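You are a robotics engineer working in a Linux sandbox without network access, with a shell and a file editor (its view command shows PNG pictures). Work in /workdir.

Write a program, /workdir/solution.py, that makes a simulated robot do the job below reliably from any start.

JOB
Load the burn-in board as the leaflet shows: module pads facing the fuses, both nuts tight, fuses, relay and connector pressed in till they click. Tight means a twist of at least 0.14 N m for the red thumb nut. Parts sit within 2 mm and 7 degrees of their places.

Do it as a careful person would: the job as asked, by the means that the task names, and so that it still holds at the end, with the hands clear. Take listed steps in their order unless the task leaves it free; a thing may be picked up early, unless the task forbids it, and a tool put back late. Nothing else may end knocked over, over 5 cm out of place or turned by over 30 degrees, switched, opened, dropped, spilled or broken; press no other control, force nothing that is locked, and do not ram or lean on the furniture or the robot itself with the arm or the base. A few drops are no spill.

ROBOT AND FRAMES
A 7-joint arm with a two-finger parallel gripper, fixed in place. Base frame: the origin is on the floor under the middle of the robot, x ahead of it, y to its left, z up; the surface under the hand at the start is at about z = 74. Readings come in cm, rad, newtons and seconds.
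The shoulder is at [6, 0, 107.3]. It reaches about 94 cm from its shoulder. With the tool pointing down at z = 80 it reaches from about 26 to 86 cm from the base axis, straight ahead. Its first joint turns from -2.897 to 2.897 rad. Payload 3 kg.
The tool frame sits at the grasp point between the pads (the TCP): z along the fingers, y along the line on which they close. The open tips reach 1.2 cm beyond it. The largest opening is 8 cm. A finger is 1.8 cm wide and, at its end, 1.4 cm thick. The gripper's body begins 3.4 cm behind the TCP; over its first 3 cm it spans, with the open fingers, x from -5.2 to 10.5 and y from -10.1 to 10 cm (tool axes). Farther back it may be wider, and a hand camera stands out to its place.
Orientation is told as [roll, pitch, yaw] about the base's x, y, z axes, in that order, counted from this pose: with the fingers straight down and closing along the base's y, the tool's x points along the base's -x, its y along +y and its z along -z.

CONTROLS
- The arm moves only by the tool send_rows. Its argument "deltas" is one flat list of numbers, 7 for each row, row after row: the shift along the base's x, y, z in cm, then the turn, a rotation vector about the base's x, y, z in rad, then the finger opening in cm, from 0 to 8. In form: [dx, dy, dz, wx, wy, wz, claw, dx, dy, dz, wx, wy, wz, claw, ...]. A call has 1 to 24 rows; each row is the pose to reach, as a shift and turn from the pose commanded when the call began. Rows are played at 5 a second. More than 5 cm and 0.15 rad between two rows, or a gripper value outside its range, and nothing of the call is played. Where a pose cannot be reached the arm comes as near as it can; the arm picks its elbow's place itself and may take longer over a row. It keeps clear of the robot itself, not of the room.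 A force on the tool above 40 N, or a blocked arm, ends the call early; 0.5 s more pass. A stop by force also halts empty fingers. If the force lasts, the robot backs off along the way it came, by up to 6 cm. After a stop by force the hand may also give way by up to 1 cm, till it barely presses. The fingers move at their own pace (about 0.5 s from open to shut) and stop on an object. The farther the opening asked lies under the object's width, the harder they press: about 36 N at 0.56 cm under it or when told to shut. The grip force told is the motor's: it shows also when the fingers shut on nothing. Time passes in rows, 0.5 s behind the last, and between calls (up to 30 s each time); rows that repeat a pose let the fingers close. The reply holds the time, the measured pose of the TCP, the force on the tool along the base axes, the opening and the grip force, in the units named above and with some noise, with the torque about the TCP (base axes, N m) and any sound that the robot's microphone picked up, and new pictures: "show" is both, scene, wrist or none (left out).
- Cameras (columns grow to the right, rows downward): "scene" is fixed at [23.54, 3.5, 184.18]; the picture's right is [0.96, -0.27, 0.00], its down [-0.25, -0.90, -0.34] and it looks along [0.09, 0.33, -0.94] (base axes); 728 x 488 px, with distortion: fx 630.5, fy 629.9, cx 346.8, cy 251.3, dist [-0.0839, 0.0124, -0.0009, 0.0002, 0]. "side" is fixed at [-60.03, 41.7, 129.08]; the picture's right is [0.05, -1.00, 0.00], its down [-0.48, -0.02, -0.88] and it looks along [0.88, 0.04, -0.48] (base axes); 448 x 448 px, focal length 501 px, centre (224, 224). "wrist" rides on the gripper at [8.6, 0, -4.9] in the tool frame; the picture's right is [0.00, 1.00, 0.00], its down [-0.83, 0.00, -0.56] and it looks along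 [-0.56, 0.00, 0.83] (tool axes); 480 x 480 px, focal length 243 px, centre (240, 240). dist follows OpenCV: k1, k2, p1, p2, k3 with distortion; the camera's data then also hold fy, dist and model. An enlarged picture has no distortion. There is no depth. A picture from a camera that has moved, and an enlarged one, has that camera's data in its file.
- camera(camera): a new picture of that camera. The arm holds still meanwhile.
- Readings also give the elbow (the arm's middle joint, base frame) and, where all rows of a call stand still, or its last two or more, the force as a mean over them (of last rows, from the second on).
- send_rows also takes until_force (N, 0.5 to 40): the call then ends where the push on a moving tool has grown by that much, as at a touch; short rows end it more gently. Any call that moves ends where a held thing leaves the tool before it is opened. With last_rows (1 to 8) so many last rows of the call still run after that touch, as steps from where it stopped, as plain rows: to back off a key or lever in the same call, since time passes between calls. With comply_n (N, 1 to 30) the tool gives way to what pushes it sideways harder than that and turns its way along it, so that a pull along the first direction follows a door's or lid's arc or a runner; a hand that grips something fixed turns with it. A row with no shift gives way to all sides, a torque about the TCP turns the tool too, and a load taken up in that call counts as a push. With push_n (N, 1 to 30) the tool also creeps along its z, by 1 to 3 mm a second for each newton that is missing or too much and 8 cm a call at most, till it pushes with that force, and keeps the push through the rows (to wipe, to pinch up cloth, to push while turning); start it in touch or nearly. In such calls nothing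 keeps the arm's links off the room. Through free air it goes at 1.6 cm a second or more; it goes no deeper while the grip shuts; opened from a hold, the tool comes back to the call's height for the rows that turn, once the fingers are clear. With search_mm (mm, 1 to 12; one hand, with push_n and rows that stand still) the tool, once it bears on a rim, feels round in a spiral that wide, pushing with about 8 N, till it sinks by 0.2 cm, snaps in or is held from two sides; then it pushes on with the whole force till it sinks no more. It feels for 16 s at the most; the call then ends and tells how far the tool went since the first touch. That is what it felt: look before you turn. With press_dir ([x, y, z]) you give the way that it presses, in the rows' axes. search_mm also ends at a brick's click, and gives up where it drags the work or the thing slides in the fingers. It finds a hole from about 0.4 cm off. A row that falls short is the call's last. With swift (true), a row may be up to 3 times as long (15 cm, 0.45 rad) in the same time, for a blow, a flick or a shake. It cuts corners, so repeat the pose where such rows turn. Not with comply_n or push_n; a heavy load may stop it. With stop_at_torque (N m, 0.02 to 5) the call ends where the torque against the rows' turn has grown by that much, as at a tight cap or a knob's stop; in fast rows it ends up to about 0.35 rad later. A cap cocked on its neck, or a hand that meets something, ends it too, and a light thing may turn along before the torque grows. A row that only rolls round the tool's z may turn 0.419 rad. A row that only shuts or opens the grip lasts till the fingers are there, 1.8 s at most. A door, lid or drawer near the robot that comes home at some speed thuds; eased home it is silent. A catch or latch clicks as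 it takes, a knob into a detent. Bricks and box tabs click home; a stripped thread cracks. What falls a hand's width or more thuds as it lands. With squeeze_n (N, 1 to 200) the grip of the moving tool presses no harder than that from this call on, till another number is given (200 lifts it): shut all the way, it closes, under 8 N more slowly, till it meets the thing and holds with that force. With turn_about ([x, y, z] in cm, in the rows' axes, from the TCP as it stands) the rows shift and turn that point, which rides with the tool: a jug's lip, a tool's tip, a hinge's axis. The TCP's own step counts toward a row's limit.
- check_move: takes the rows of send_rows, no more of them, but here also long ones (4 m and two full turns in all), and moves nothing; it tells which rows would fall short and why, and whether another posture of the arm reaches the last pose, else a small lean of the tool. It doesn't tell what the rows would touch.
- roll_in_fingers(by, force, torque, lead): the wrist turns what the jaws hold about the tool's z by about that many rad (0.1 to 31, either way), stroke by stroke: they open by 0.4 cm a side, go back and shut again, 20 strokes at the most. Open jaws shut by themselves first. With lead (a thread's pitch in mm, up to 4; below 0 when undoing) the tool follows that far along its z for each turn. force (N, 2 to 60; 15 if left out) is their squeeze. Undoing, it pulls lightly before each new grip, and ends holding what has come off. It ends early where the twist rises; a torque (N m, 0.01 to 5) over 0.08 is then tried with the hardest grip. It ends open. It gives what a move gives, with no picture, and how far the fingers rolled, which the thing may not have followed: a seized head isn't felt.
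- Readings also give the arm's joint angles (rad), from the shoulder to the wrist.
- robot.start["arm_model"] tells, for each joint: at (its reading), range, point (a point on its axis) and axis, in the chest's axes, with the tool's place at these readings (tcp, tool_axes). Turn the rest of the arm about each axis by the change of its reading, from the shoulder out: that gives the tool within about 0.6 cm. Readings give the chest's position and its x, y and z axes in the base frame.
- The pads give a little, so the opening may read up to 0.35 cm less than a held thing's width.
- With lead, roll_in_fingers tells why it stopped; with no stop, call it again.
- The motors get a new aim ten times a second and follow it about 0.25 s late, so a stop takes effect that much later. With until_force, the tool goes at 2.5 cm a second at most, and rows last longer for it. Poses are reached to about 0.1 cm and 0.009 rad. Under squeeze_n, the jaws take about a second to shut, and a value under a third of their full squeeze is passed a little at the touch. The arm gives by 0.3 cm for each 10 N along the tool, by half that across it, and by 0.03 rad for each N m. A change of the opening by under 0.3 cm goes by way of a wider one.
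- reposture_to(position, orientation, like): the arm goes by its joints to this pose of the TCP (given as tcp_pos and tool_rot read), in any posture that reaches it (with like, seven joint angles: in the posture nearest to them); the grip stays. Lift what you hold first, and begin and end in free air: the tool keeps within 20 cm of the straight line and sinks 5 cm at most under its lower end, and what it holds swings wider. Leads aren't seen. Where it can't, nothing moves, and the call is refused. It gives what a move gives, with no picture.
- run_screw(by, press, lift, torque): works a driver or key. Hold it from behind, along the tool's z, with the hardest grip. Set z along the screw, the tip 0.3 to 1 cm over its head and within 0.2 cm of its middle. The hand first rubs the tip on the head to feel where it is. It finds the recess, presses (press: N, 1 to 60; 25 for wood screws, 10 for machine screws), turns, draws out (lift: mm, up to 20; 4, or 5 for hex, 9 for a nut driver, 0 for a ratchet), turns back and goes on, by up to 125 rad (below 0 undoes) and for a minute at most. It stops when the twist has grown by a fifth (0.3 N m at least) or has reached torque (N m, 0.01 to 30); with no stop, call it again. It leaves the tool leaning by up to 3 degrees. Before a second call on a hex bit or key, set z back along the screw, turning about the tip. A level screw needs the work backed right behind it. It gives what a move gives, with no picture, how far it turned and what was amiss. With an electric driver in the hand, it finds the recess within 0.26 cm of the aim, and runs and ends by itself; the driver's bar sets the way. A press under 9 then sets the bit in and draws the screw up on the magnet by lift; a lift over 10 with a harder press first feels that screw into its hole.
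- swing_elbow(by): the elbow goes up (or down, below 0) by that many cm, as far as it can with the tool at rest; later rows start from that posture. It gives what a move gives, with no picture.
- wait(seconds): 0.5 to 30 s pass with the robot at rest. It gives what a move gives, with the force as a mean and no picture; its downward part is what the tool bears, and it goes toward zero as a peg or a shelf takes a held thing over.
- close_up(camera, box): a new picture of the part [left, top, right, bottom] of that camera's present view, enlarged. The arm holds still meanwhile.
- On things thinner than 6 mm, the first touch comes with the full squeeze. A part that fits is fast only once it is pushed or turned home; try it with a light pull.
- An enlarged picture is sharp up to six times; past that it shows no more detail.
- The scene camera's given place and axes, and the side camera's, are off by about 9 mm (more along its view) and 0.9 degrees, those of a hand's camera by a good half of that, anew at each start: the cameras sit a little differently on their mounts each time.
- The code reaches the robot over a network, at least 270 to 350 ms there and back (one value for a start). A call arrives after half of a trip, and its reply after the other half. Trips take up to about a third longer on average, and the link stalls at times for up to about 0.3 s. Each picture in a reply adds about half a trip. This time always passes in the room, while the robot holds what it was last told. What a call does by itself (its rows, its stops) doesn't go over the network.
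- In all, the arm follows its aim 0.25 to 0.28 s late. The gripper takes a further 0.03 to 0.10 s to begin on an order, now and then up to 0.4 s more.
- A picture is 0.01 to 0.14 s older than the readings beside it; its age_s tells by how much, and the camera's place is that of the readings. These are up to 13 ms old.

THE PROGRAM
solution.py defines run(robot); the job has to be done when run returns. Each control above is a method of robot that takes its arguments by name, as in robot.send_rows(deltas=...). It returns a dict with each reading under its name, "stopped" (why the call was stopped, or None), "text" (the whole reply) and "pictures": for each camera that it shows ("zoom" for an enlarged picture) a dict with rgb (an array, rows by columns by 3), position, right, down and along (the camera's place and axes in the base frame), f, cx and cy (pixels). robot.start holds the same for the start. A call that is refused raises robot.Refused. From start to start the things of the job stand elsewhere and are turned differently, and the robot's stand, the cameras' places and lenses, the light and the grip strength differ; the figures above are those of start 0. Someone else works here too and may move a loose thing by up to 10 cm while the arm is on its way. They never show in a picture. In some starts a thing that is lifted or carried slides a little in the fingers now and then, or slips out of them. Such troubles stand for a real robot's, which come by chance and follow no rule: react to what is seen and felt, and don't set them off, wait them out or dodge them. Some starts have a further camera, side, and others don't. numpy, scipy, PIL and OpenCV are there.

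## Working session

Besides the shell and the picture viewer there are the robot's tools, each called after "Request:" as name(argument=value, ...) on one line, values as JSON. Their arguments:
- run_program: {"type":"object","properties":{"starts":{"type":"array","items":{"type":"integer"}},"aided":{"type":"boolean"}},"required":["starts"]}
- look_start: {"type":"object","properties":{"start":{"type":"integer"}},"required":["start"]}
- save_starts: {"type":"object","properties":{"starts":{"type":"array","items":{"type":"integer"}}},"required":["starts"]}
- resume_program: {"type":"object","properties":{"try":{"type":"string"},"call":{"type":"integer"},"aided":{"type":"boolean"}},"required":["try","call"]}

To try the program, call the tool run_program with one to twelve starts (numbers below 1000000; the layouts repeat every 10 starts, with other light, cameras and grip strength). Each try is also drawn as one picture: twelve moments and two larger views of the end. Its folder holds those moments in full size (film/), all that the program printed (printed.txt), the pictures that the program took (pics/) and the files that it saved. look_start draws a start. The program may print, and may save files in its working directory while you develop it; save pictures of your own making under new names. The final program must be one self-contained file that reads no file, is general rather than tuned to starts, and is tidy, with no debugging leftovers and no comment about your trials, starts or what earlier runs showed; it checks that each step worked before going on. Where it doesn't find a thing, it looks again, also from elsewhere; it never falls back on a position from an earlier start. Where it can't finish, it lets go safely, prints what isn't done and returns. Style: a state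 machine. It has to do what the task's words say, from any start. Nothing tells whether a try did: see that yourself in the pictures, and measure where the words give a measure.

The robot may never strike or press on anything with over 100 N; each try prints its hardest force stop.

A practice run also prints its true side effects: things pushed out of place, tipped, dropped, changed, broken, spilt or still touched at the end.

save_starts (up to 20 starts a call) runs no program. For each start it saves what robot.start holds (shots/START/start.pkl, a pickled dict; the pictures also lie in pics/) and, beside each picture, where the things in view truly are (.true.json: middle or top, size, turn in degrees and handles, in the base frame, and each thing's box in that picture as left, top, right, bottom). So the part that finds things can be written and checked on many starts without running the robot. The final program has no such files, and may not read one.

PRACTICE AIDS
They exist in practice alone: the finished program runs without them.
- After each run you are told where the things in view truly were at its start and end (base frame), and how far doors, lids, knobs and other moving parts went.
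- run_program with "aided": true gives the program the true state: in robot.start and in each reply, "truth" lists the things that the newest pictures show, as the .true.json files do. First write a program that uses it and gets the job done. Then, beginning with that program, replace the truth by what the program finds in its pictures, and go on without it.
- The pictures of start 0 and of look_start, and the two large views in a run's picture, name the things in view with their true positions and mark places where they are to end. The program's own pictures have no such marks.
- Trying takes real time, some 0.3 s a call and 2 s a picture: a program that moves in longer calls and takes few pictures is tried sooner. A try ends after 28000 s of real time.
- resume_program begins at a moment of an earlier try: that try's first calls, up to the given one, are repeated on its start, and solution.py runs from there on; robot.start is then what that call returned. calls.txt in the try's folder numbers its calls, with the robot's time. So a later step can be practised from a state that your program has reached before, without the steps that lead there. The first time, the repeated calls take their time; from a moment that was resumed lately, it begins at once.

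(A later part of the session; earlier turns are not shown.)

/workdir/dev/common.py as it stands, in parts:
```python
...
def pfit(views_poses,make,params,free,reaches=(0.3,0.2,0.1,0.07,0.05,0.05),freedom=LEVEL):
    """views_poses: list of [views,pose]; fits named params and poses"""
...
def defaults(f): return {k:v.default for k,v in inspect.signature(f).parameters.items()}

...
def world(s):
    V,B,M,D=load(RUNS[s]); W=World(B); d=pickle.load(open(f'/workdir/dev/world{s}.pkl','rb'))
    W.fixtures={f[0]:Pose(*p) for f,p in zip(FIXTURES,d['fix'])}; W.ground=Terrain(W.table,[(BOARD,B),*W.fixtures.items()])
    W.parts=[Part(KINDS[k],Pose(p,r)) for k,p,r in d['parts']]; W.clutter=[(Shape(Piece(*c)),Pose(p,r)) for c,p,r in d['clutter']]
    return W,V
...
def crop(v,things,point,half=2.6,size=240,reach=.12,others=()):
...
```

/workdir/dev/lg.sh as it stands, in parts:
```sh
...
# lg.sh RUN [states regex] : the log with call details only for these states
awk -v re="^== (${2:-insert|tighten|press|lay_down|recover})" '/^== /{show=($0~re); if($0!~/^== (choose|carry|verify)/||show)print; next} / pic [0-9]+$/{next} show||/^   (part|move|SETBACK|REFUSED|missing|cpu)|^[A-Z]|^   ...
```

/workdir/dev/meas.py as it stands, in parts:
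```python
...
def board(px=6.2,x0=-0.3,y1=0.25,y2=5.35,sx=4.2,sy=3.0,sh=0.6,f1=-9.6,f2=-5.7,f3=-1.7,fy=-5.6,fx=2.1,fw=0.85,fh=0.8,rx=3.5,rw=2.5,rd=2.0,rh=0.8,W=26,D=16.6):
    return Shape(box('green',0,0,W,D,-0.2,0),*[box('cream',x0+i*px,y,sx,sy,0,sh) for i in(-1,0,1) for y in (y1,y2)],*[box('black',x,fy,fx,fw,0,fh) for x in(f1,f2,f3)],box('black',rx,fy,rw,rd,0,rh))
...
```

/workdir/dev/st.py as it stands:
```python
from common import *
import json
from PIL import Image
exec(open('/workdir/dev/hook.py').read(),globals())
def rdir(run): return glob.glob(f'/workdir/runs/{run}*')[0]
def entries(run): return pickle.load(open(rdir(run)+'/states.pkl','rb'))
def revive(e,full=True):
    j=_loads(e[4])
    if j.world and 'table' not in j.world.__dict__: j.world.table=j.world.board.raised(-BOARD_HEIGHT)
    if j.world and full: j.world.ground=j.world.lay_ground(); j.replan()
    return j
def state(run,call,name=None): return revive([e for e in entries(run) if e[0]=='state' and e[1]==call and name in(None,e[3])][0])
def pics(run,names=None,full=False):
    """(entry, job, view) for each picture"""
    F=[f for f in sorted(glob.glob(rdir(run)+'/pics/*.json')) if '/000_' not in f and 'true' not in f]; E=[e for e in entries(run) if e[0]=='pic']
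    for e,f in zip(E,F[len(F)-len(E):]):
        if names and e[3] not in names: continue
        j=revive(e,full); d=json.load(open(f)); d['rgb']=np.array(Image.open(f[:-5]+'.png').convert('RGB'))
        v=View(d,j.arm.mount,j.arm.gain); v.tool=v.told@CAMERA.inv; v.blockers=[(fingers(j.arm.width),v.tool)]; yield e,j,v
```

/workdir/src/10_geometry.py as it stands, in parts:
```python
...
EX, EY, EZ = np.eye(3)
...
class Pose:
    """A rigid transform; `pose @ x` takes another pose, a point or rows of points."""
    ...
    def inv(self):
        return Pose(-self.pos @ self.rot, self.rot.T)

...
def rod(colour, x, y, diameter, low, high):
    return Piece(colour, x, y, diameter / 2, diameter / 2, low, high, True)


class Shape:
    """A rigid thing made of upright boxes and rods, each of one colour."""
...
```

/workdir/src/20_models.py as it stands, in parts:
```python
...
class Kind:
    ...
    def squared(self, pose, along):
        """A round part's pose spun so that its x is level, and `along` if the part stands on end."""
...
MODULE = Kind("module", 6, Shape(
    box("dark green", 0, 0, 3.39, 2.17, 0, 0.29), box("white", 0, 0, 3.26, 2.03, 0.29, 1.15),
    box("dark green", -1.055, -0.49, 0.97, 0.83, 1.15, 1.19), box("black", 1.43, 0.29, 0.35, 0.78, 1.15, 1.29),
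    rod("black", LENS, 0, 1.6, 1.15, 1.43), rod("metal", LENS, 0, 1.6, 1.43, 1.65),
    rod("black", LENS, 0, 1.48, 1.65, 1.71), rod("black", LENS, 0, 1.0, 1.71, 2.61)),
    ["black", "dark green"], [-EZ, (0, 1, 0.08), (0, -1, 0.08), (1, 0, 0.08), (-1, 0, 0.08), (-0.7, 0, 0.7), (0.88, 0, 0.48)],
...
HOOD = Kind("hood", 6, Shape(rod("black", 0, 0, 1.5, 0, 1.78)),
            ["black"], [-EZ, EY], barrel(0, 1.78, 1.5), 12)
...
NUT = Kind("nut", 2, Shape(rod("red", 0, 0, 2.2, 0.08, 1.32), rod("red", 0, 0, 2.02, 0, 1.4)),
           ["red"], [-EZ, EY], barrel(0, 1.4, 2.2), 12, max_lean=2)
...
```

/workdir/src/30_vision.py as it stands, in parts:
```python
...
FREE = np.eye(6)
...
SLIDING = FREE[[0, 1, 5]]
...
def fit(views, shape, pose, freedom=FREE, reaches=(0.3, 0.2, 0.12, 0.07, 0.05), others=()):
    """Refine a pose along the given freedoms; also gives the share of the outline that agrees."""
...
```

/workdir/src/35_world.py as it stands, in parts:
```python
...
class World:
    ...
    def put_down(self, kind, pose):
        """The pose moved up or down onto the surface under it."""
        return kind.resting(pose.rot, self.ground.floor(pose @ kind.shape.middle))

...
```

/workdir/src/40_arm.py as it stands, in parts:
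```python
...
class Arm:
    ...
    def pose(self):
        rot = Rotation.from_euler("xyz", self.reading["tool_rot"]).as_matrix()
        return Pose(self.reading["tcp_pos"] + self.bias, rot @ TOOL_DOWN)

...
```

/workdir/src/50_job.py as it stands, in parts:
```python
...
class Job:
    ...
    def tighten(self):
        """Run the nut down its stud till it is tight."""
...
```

```bash
cd /workdir && awk '/^== inspect.*plate/{p=1} p' runs/016*/log.txt | grep -v " pic " | sed "s/{'until_force': \([0-9.]*\)}/u\1/; s/stopped in row [0-9]*: //; s/, /,/g" | awk '/^== /{show=($0!~/inspect|pick|choose/)} show' | cut -c1-200 | head -90
```

```text
== carry @306 plate
   307 t556 r20 [-25.52,-2.88,6.21]  -> [9.03,3.86,10.3] F [-0.1,-0.3,-2.5] w 1.38  
   308 t559 r7 [-9.01,-1.02,0.43]  -> [0.1,2.92,10.61] F [0.1,-0.4,-2.1] w 1.38  
   309 t560 r2 [0.0,0.0,-1.5]  -> [0.12,2.89,9.09] F [1.1,0.2,-2.2] w 1.38  
   part [0.03,2.89,8.09] tilt 0.2 share 0.69 [-0.   -0.02 -0.  ] [-0.     0.001  0.001] board 0.76 [ 0.06 -0.1 ]
== insert @310 plate
   311 t563 r3 [-0.05,-0.09,-1.23] u5 -> err [-0.05,-0.04,2.07] F [-0.3,-0.0,-1.9] w 1.38  
   312 t564 r1 [0.04,0.03,-0.04]  -> err [-0.01,0.01,1.98] F [0.8,-0.3,-1.6] w 1.38  
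   313 t567 r11 [0.0,0.0,-2.18] u5 -> err [-0.0,-0.06,0.08] F [-0.1,0.2,-2.3] w 1.38 TOUCH 
   314 t568 r1 [0.0,0.0,0.0]  -> [0.02,2.72,5.94] F [-0.0,-0.2,-0.5] w 1.98  
   315 t570 r5 [0.0,0.0,5.5]  -> [0.05,2.87,11.41] F [0.2,0.2,0.1] w 1.98  
== verify @315 plate
   part [0.05,2.76,4.84] tilt 0.0 share 0.96 [ 0.05 -0.04  0.  ] board 0.88 [ 0.01 -0.1 ]
== carry @326 nut 1
   327 t593 r17 [-54.29,13.33,7.92]  -> [-10.92,2.98,9.63] F [0.3,0.5,-0.7] w 2.13  
   328 t594 r2 [0.0,0.0,-1.5]  -> [-10.72,2.8,8.25] F [-0.4,-0.4,0.1] w 2.13  
   part [-10.8,2.96,7.66] tilt 3.8 share 0.97 [-0.01 -0.02  0.  ] [-0.    -0.062  0.   ] board 0.92 [ 0.05 -0.23]
== insert @329 nut 1
   330 t598 r3 [-0.01,-0.13,-1.17] u5 -> err [0.08,0.04,1.46] F [0.4,-0.1,-0.5] w 2.13  
   331 t599 r1 [-0.06,-0.03,0.03]  -> err [-0.02,-0.03,1.47] F [-0.4,-0.0,-1.4] w 2.13  
   332 t601 r9 [0.0,0.0,-1.67] u5 -> err [-0.05,0.02,0.66] F [-0.8,-0.1,0.6] w 2.11 TOUCH 
== tighten @332 nut 1
   333 t670 roll_in_fingers {'by': 31,'lead': 1.0,'torque': 0.22} -> err [-0.07,0.07,0.64] F [0.0,-0.0,0.1] w 3.42  {'fingers rolled': 21.118,'strokes': 8}
   334 t738 roll_in_fingers {'by': 31,'lead': 1.0,'torque': 0.22} -> err [-0.14,0.06,0.45] F [0.1,-0.1,0.0] w 3.29  {'fingers rolled': 18.85,'strokes': 7}
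   335 t805 roll_in_fingers {'by': 31,'lead': 1.0,'torque': 0.22} -> err [-0.22,0.03,0.41] F [-0.0,-0.3,-0.2] w 3.38  {'fingers rolled': 18.85,'strokes': 7}
   336 t869 roll_in_fingers {'by': 31,'lead': 1.0,'torque': 0.22} -> err [-0.4,0.04,0.4] F [0.5,0.4,-0.1] w 3.34  {'fingers rolled': 15.708,'strokes': 6}
   337 t904 roll_in_fingers {'by': 31,'lead': 1.0,'torque': 0.22} -> err [-0.14,0.08,0.45] F [0.2,0.1,-0.1] w 3.36 the twist at the wrist rose to the torque asked for {'fingers rolled': 4.468,'strokes
   338 t905 r1 [0.0,0.0,0.0]  -> [-10.93,2.82,6.02] F [-0.3,-0.1,-0.0] w 2.89  
   339 t907 r5 [0.0,0.0,5.5]  -> [-10.99,2.86,11.63] F [-0.5,-0.4,0.4] w 2.89  
== verify @339 nut 1
   part [-10.81,2.59,4.97] tilt 0.0 share 0.98 [-0.01 -0.21  0.  ] board 0.97 [-0.03 -0.16]
== lay_down @350 nut 2
   351 t928 r13 [33.05,9.97,1.02]  -> [48.09,-6.7,3.03] F [0.3,-0.5,-0.5] w 2.12  
   353 t931 r5 [-0.03,0.06,-2.46] u3 -> [47.9,-6.59,0.59] F [-0.6,-0.7,-0.4] w 2.12  
   354 t932 r1 [0.11,-0.04,-0.01]  -> [48.12,-6.55,0.57] F [-0.3,0.8,0.3] w 2.12  
   355 t934 r11 [0.0,0.0,-1.5] u2 -> [48.05,-6.59,0.08] F [0.2,-0.9,-0.5] w 2.12 TOUCH 
   356 t935 r1 [0.0,0.0,0.0]  -> [48.05,-6.59,0.09] F [0.0,-0.1,0.2] w 2.92  
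   357 t937 r5 [0.0,0.0,5.5]  -> [48.09,-6.69,5.48] F [-0.6,-0.9,0.0] w 2.92  
   part [48.04,-6.65,-0.71] tilt 0.2 share 0.81 [-0.07 -0.02  0.01] [ 0.    -0.094 -0.   ] board 0.97 [-0.03 -0.16]
== carry @367 nut 2
   368 t954 r10 [-37.24,9.51,7.92]  -> [10.76,2.87,9.97] F [0.3,0.5,-0.1] w 2.12  
   369 t955 r2 [0.0,0.0,-1.5]  -> [10.82,2.86,8.4] F [0.5,-0.2,0.4] w 2.12  
   part [10.8,2.88,7.7] tilt 5.4 share 0.9 [-0.06 -0.01  0.  ] [-0.    -0.097  0.   ] board 0.72 [ 0.  -0.2]
== insert @370 nut 2
   371 t957 r3 [-0.0,-0.09,-1.24] u5 -> err [0.11,0.0,2.17] F [0.3,-0.5,1.5] w 2.12 TOUCH 
   SETBACK the force on the tool changed by as much as was asked; the commanded pose now lies on the row's line,as far along as the tool got
== recover @371 nut 2
   372 t960 r9 [0.0,0.0,2.5] u6 -> [10.84,2.82,10.3] F [-0.1,0.1,0.2] w 2.12  
== put_back @372 nut 2
   373 t963 r10 [37.15,-9.55,-7.37]  -> [47.7,-6.79,3.15] F [0.3,-0.2,-0.6] w 2.12  
   374 t965 r6 [0.35,0.04,-2.7] u3 -> [48.26,-6.65,0.2] F [-0.2,-0.7,0.3] w 2.12  
   375 t966 r1 [-0.15,-0.07,0.18]  -> [48.17,-6.74,0.44] F [0.7,-0.6,-0.9] w 2.12  
   376 t968 r11 [0.0,0.0,-1.5] u2 -> [48.16,-6.73,-0.1] F [-0.5,-0.0,-0.8] w 2.12 TOUCH 
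   377 t969 r1 [0.0,0.0,0.0]  -> [48.16,-6.74,-0.1] F [0.2,0.0,0.0] w 2.9  
   378 t971 r5 [0.0,0.0,5.5]  -> [48.03,-6.82,5.45] F [-0.8,-0.2,0.6] w 2.9  
== look_nearby @378 nut 2
   379 t973 r6 [0.04,0.06,21.18]  -> [47.87,-6.62,26.65] F [0.5,-0.7,1.1] w 7.97  
== carry @393 nut 2
   394 t994 r10 [-37.26,9.43,8.06]  -> [10.88,2.86,9.91] F [0.2,0.5,-0.7] w 2.11  
   395 t996 r2 [0.0,0.0,-1.5]  -> [10.91,2.79,8.57] F [0.2,0.1,0.2] w 2.11  
   part [10.88,2.82,7.8] tilt 4.9 share 0.91 [-0.03 -0.02  0.  ] [-0.    -0.082 -0.   ] board 0.71 [-0.01 -0.18]
== insert @396 nut 2
   397 t998 r3 [-0.14,0.05,-1.36] u5 -> err [0.03,-0.06,2.17] F [1.3,-0.4,0.8] w 2.11 TOUCH 
   SETBACK the force on the tool changed by as much as was asked; the commanded pose now lies on the row's line,as far along as the tool got
== recover @397 nut 2
```

```bash
cd /workdir
ls -l --time-style=+%T runs/016*/pics/*.png | awk '{print $6,$7}' | sed 's#runs/016_start27/pics/##' | awk 'NR%5==1' | tr '\n' ' '; grep -n "pic \(1\|5\|10\|15\|20\|25\|30\|40\|50\|60\|70\|75\|80\|85\)$" runs/016*/log.txt | tr '\n' ' '; head -30 runs/016*/printed.txt | cut -c1-300
```

```text
00:00:00 000_scene.png 00:00:00 006_zoom.png 00:00:00 018_zoom.png 00:00:00 029_zoom.png 00:00:00 036_zoom.png 00:00:00 045_zoom.png 00:00:00 078_wrist.png 00:00:00 101_zoom.png 00:00:00 129_zoom.png 00:00:00 152_zoom.png 00:00:00 188_zoom.png 00:00:00 222_zoom.png 00:00:00 244_zoom.png 00:00:00 271_zoom.png 00:00:00 306_zoom.png 00:00:00 336_zoom.png 00:00:00 360_zoom.png 00:00:00 391_zoom.png 00:00:00 429_wrist.png 2:   1 pic 1 11:   9 pic 5 21:   19 pic 10 29:   26 pic 15 35:   32 pic 20 68:   54 pic 25 89:   65 pic 30 165:   117 pic 40 242:   168 pic 50 318:   220 pic 60 399:   275 pic 70 433:   299 pic 75 477:   329 pic 80 521:   359 pic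 85 module 2: the part is not where it was seen
clock: 669.7
tcp_pos: [55.73, 28.78, 81.68]
tool_rot: [-0.038, -0.038, -1.77]
ft_force: [-0.3, 0.7, -1.5]
mean force: [-0.01, -0.04, 0.06]
ft_torque: [0.01, 0.02, 0.01]
width: 3.42
finger_force: 0.1
joint angles: [0.902, 0.539, -0.372, 2.072, 0.316, 0.641, 2.086]
elbow: [22.47, 15.91, 130.56]
chest position: [0.02, 0.03, 107.3]
chest axes: [[1.0, 0.0, 0.0], [0.0, 1.0, 0.0], [0.0, 0.0, 1.0]]
fingers rolled: 21.118
strokes: 8
clock: 737.9
tcp_pos: [55.72, 28.85, 81.49]
tool_rot: [-0.033, -0.033, -1.787]
ft_force: [0.0, -0.5, -0.1]
mean force: [-0.15, -0.08, 0.04]
ft_torque: [0.02, 0.01, 0.0]
width: 3.29
finger_force: 0.0
joint angles: [0.944, 0.552, -0.41, 2.073, 0.363, 0.634, 2.07]
elbow: [22.12, 16.58, 130.41]
chest position: [0.02, 0.03, 107.3]
chest axes: [[1.0, 0.0, 0.0], [0.0, 1.0, 0.0], [0.0, 0.0, 1.0]]
fingers rolled: 18.85
strokes: 7
clock: 805.0
```

```bash
cd /workdir/dev && cat > t19.py <<'EOF'
from st import *
ims=[]
for e,j,v in pics('016'):
    if j.slot and j.slot.kind is NUT and len(ims)<12:
        p=j.part; pose=v.tool@j.held if j.held is not None else p.pose
        ims.append(crop(v,[],pose@NUT.shape.middle,2.6 if e[3]!='verify' else 5,300))
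while len(ims)%4: ims.append(ims[0]*0)
cv2.imwrite('../pics/a.png',np.vstack([np.hstack(ims[i:i+4]) for i in range(0,len(ims),4)])[...,::-1])
EOF
python3 t19.py
```

```text
(no output)
```

View /workdir/pics/a.png

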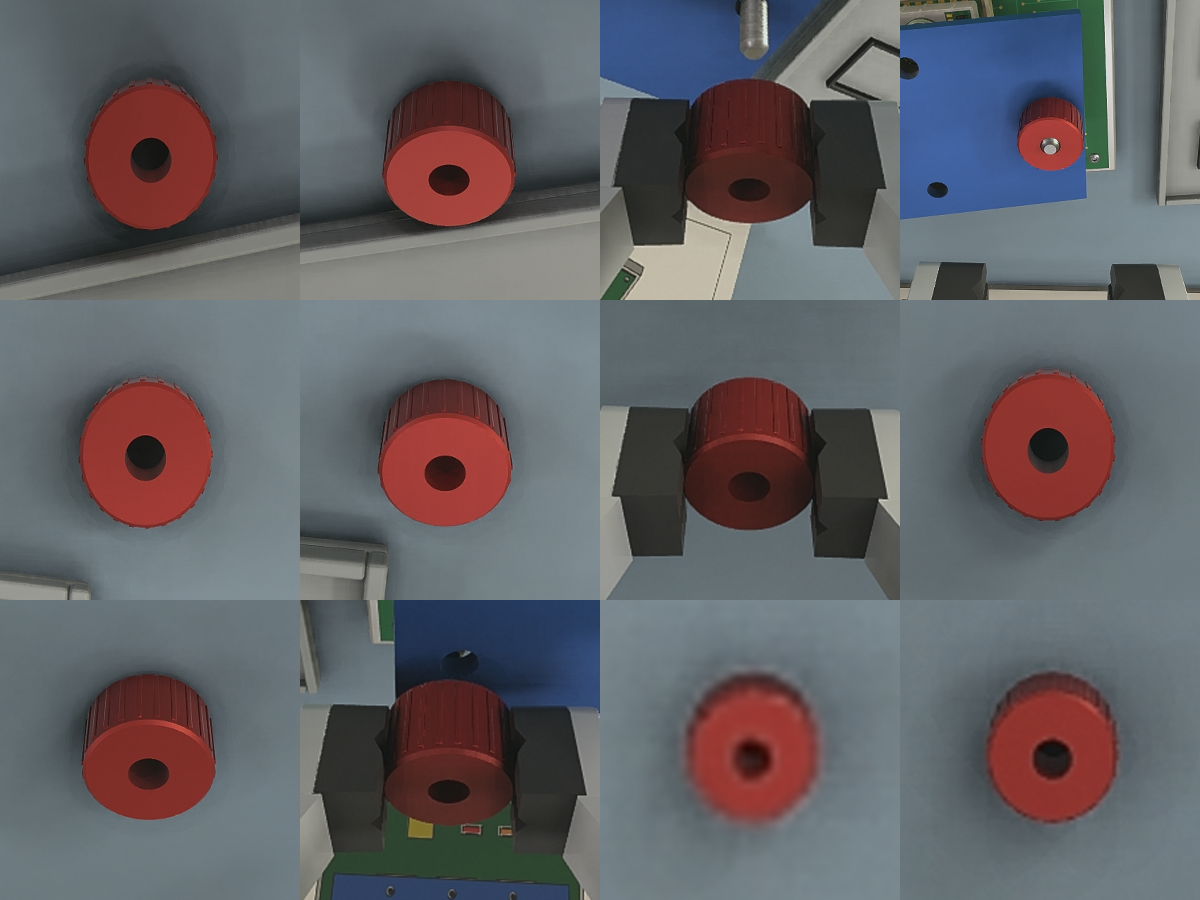

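```bash
cd /workdir/dev && grep -c search_mm ../runs/016*/log.txt; cat > t19.py <<'EOF'
from st import *
P=list(pics('016'))
G=[];cur=[]
for e,j,v in P:
    if j.slot and j.slot.kind is NUT and e[3]=='inspect':
        cur.append(v)
        if len(cur)==2: G.append([cur,j.world.put_down(NUT,NUT.squared(j.part.pose,EX))]); cur=[]
for g in G:
    g[1]=Pose(g[1].pos); g[1]=fit(g[0],NUT.shape,g[1],SLIDING,(.5,.3,.2,.1))[0]; print(g[1].pos)
def nut(d=2.2,d2=2.02,h=1.4,b=.08,b2=.08,bore=.64): return Shape(rod('red',0,0,d,b2,h-b),rod('red',0,0,d2,0,h),rod('metal',0,0,bore,-.001,h+.001))
pfit(G,nut,defaults(nut),['d','h','b','b2','bore'],freedom=FREE[:2])
pfit(G,nut,defaults(nut),['d','h','bore'],freedom=FREE[:2])
S=[v for e,j,v in P if e[3]=='survey']; j=state('016',33)
print([(p.kind.name,(j.world.board.inv@p.middle).round(1).tolist()) for p in j.world.parts if p.kind not in (MODULE,HOOD)])
im=[np.clip(v.rgb,0,255).astype('u1') for v in S[6:]]; im=[cv2.resize(i,(400,400)) for i in im]+[np.zeros((400,400,3),'u1')]
cv2.imwrite('../pics/a.png',np.vstack([np.hstack(im[:3]),np.hstack(im[3:6])])[...,::-1])
EOF
python3 t19.py
```

```text
3Traceback (most recent call last):
  File "/workdir/dev/t19.py", line 7, in <module>
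    if len(cur)==2: G.append([cur,j.world.put_down(NUT,NUT.squared(j.part.pose,EX))]); cur=[]
                                  ~~~~~~~~~~~~~~~~^^^^^^^^^^^^^^^^^^^^^^^^^^^^^^^^^
  File "/workdir/src/35_world.py", line 160, in put_down
    return kind.resting(pose.rot, self.ground.floor(pose @ kind.shape.middle))
                                  ^^^^^^^^^^^^^^^^^
AttributeError: 'NoneType' object has no attribute 'floor'
```

View /workdir/pics/a.png

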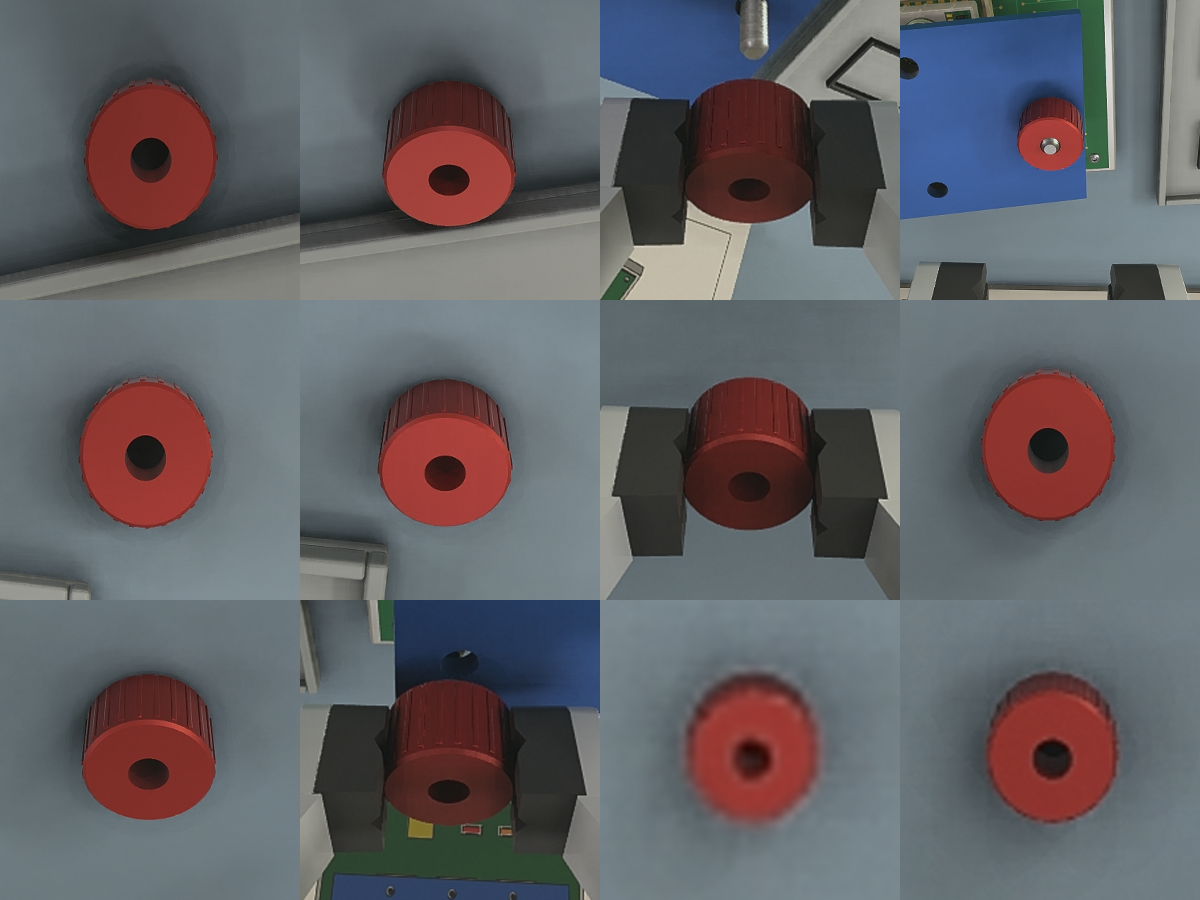

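```bash
cd /workdir; wc -l src/* dev/*.py
```

```text
   203 src/10_geometry.py
   204 src/20_models.py
   308 src/30_vision.py
   247 src/35_world.py
   188 src/40_arm.py
   194 src/45_plan.py
   403 src/50_job.py
    46 dev/base.py
    12 dev/build.py
    58 dev/cal0.py
    76 dev/common.py
    80 dev/hook.py
    30 dev/meas.py
    42 dev/meas2.py
    14 dev/mont.py
    14 dev/mosaic.py
    27 dev/ortho.py
    36 dev/rec.py
    19 dev/st.py
    25 dev/t1.py
    26 dev/t10.py
    11 dev/t11.py
    13 dev/t12.py
     9 dev/t13.py
    20 dev/t14.py
    15 dev/t15.py
     5 dev/t16.py
    15 dev/t17.py
     3 dev/t18.py
    16 dev/t19.py
    16 dev/t2.py
    19 dev/t3.py
     8 dev/t4.py
    27 dev/t5.py
    17 dev/t6.py
     5 dev/t7.py
    22 dev/t8.py
    15 dev/t9.py
     2 dev/x_late.py
  2490 total
```

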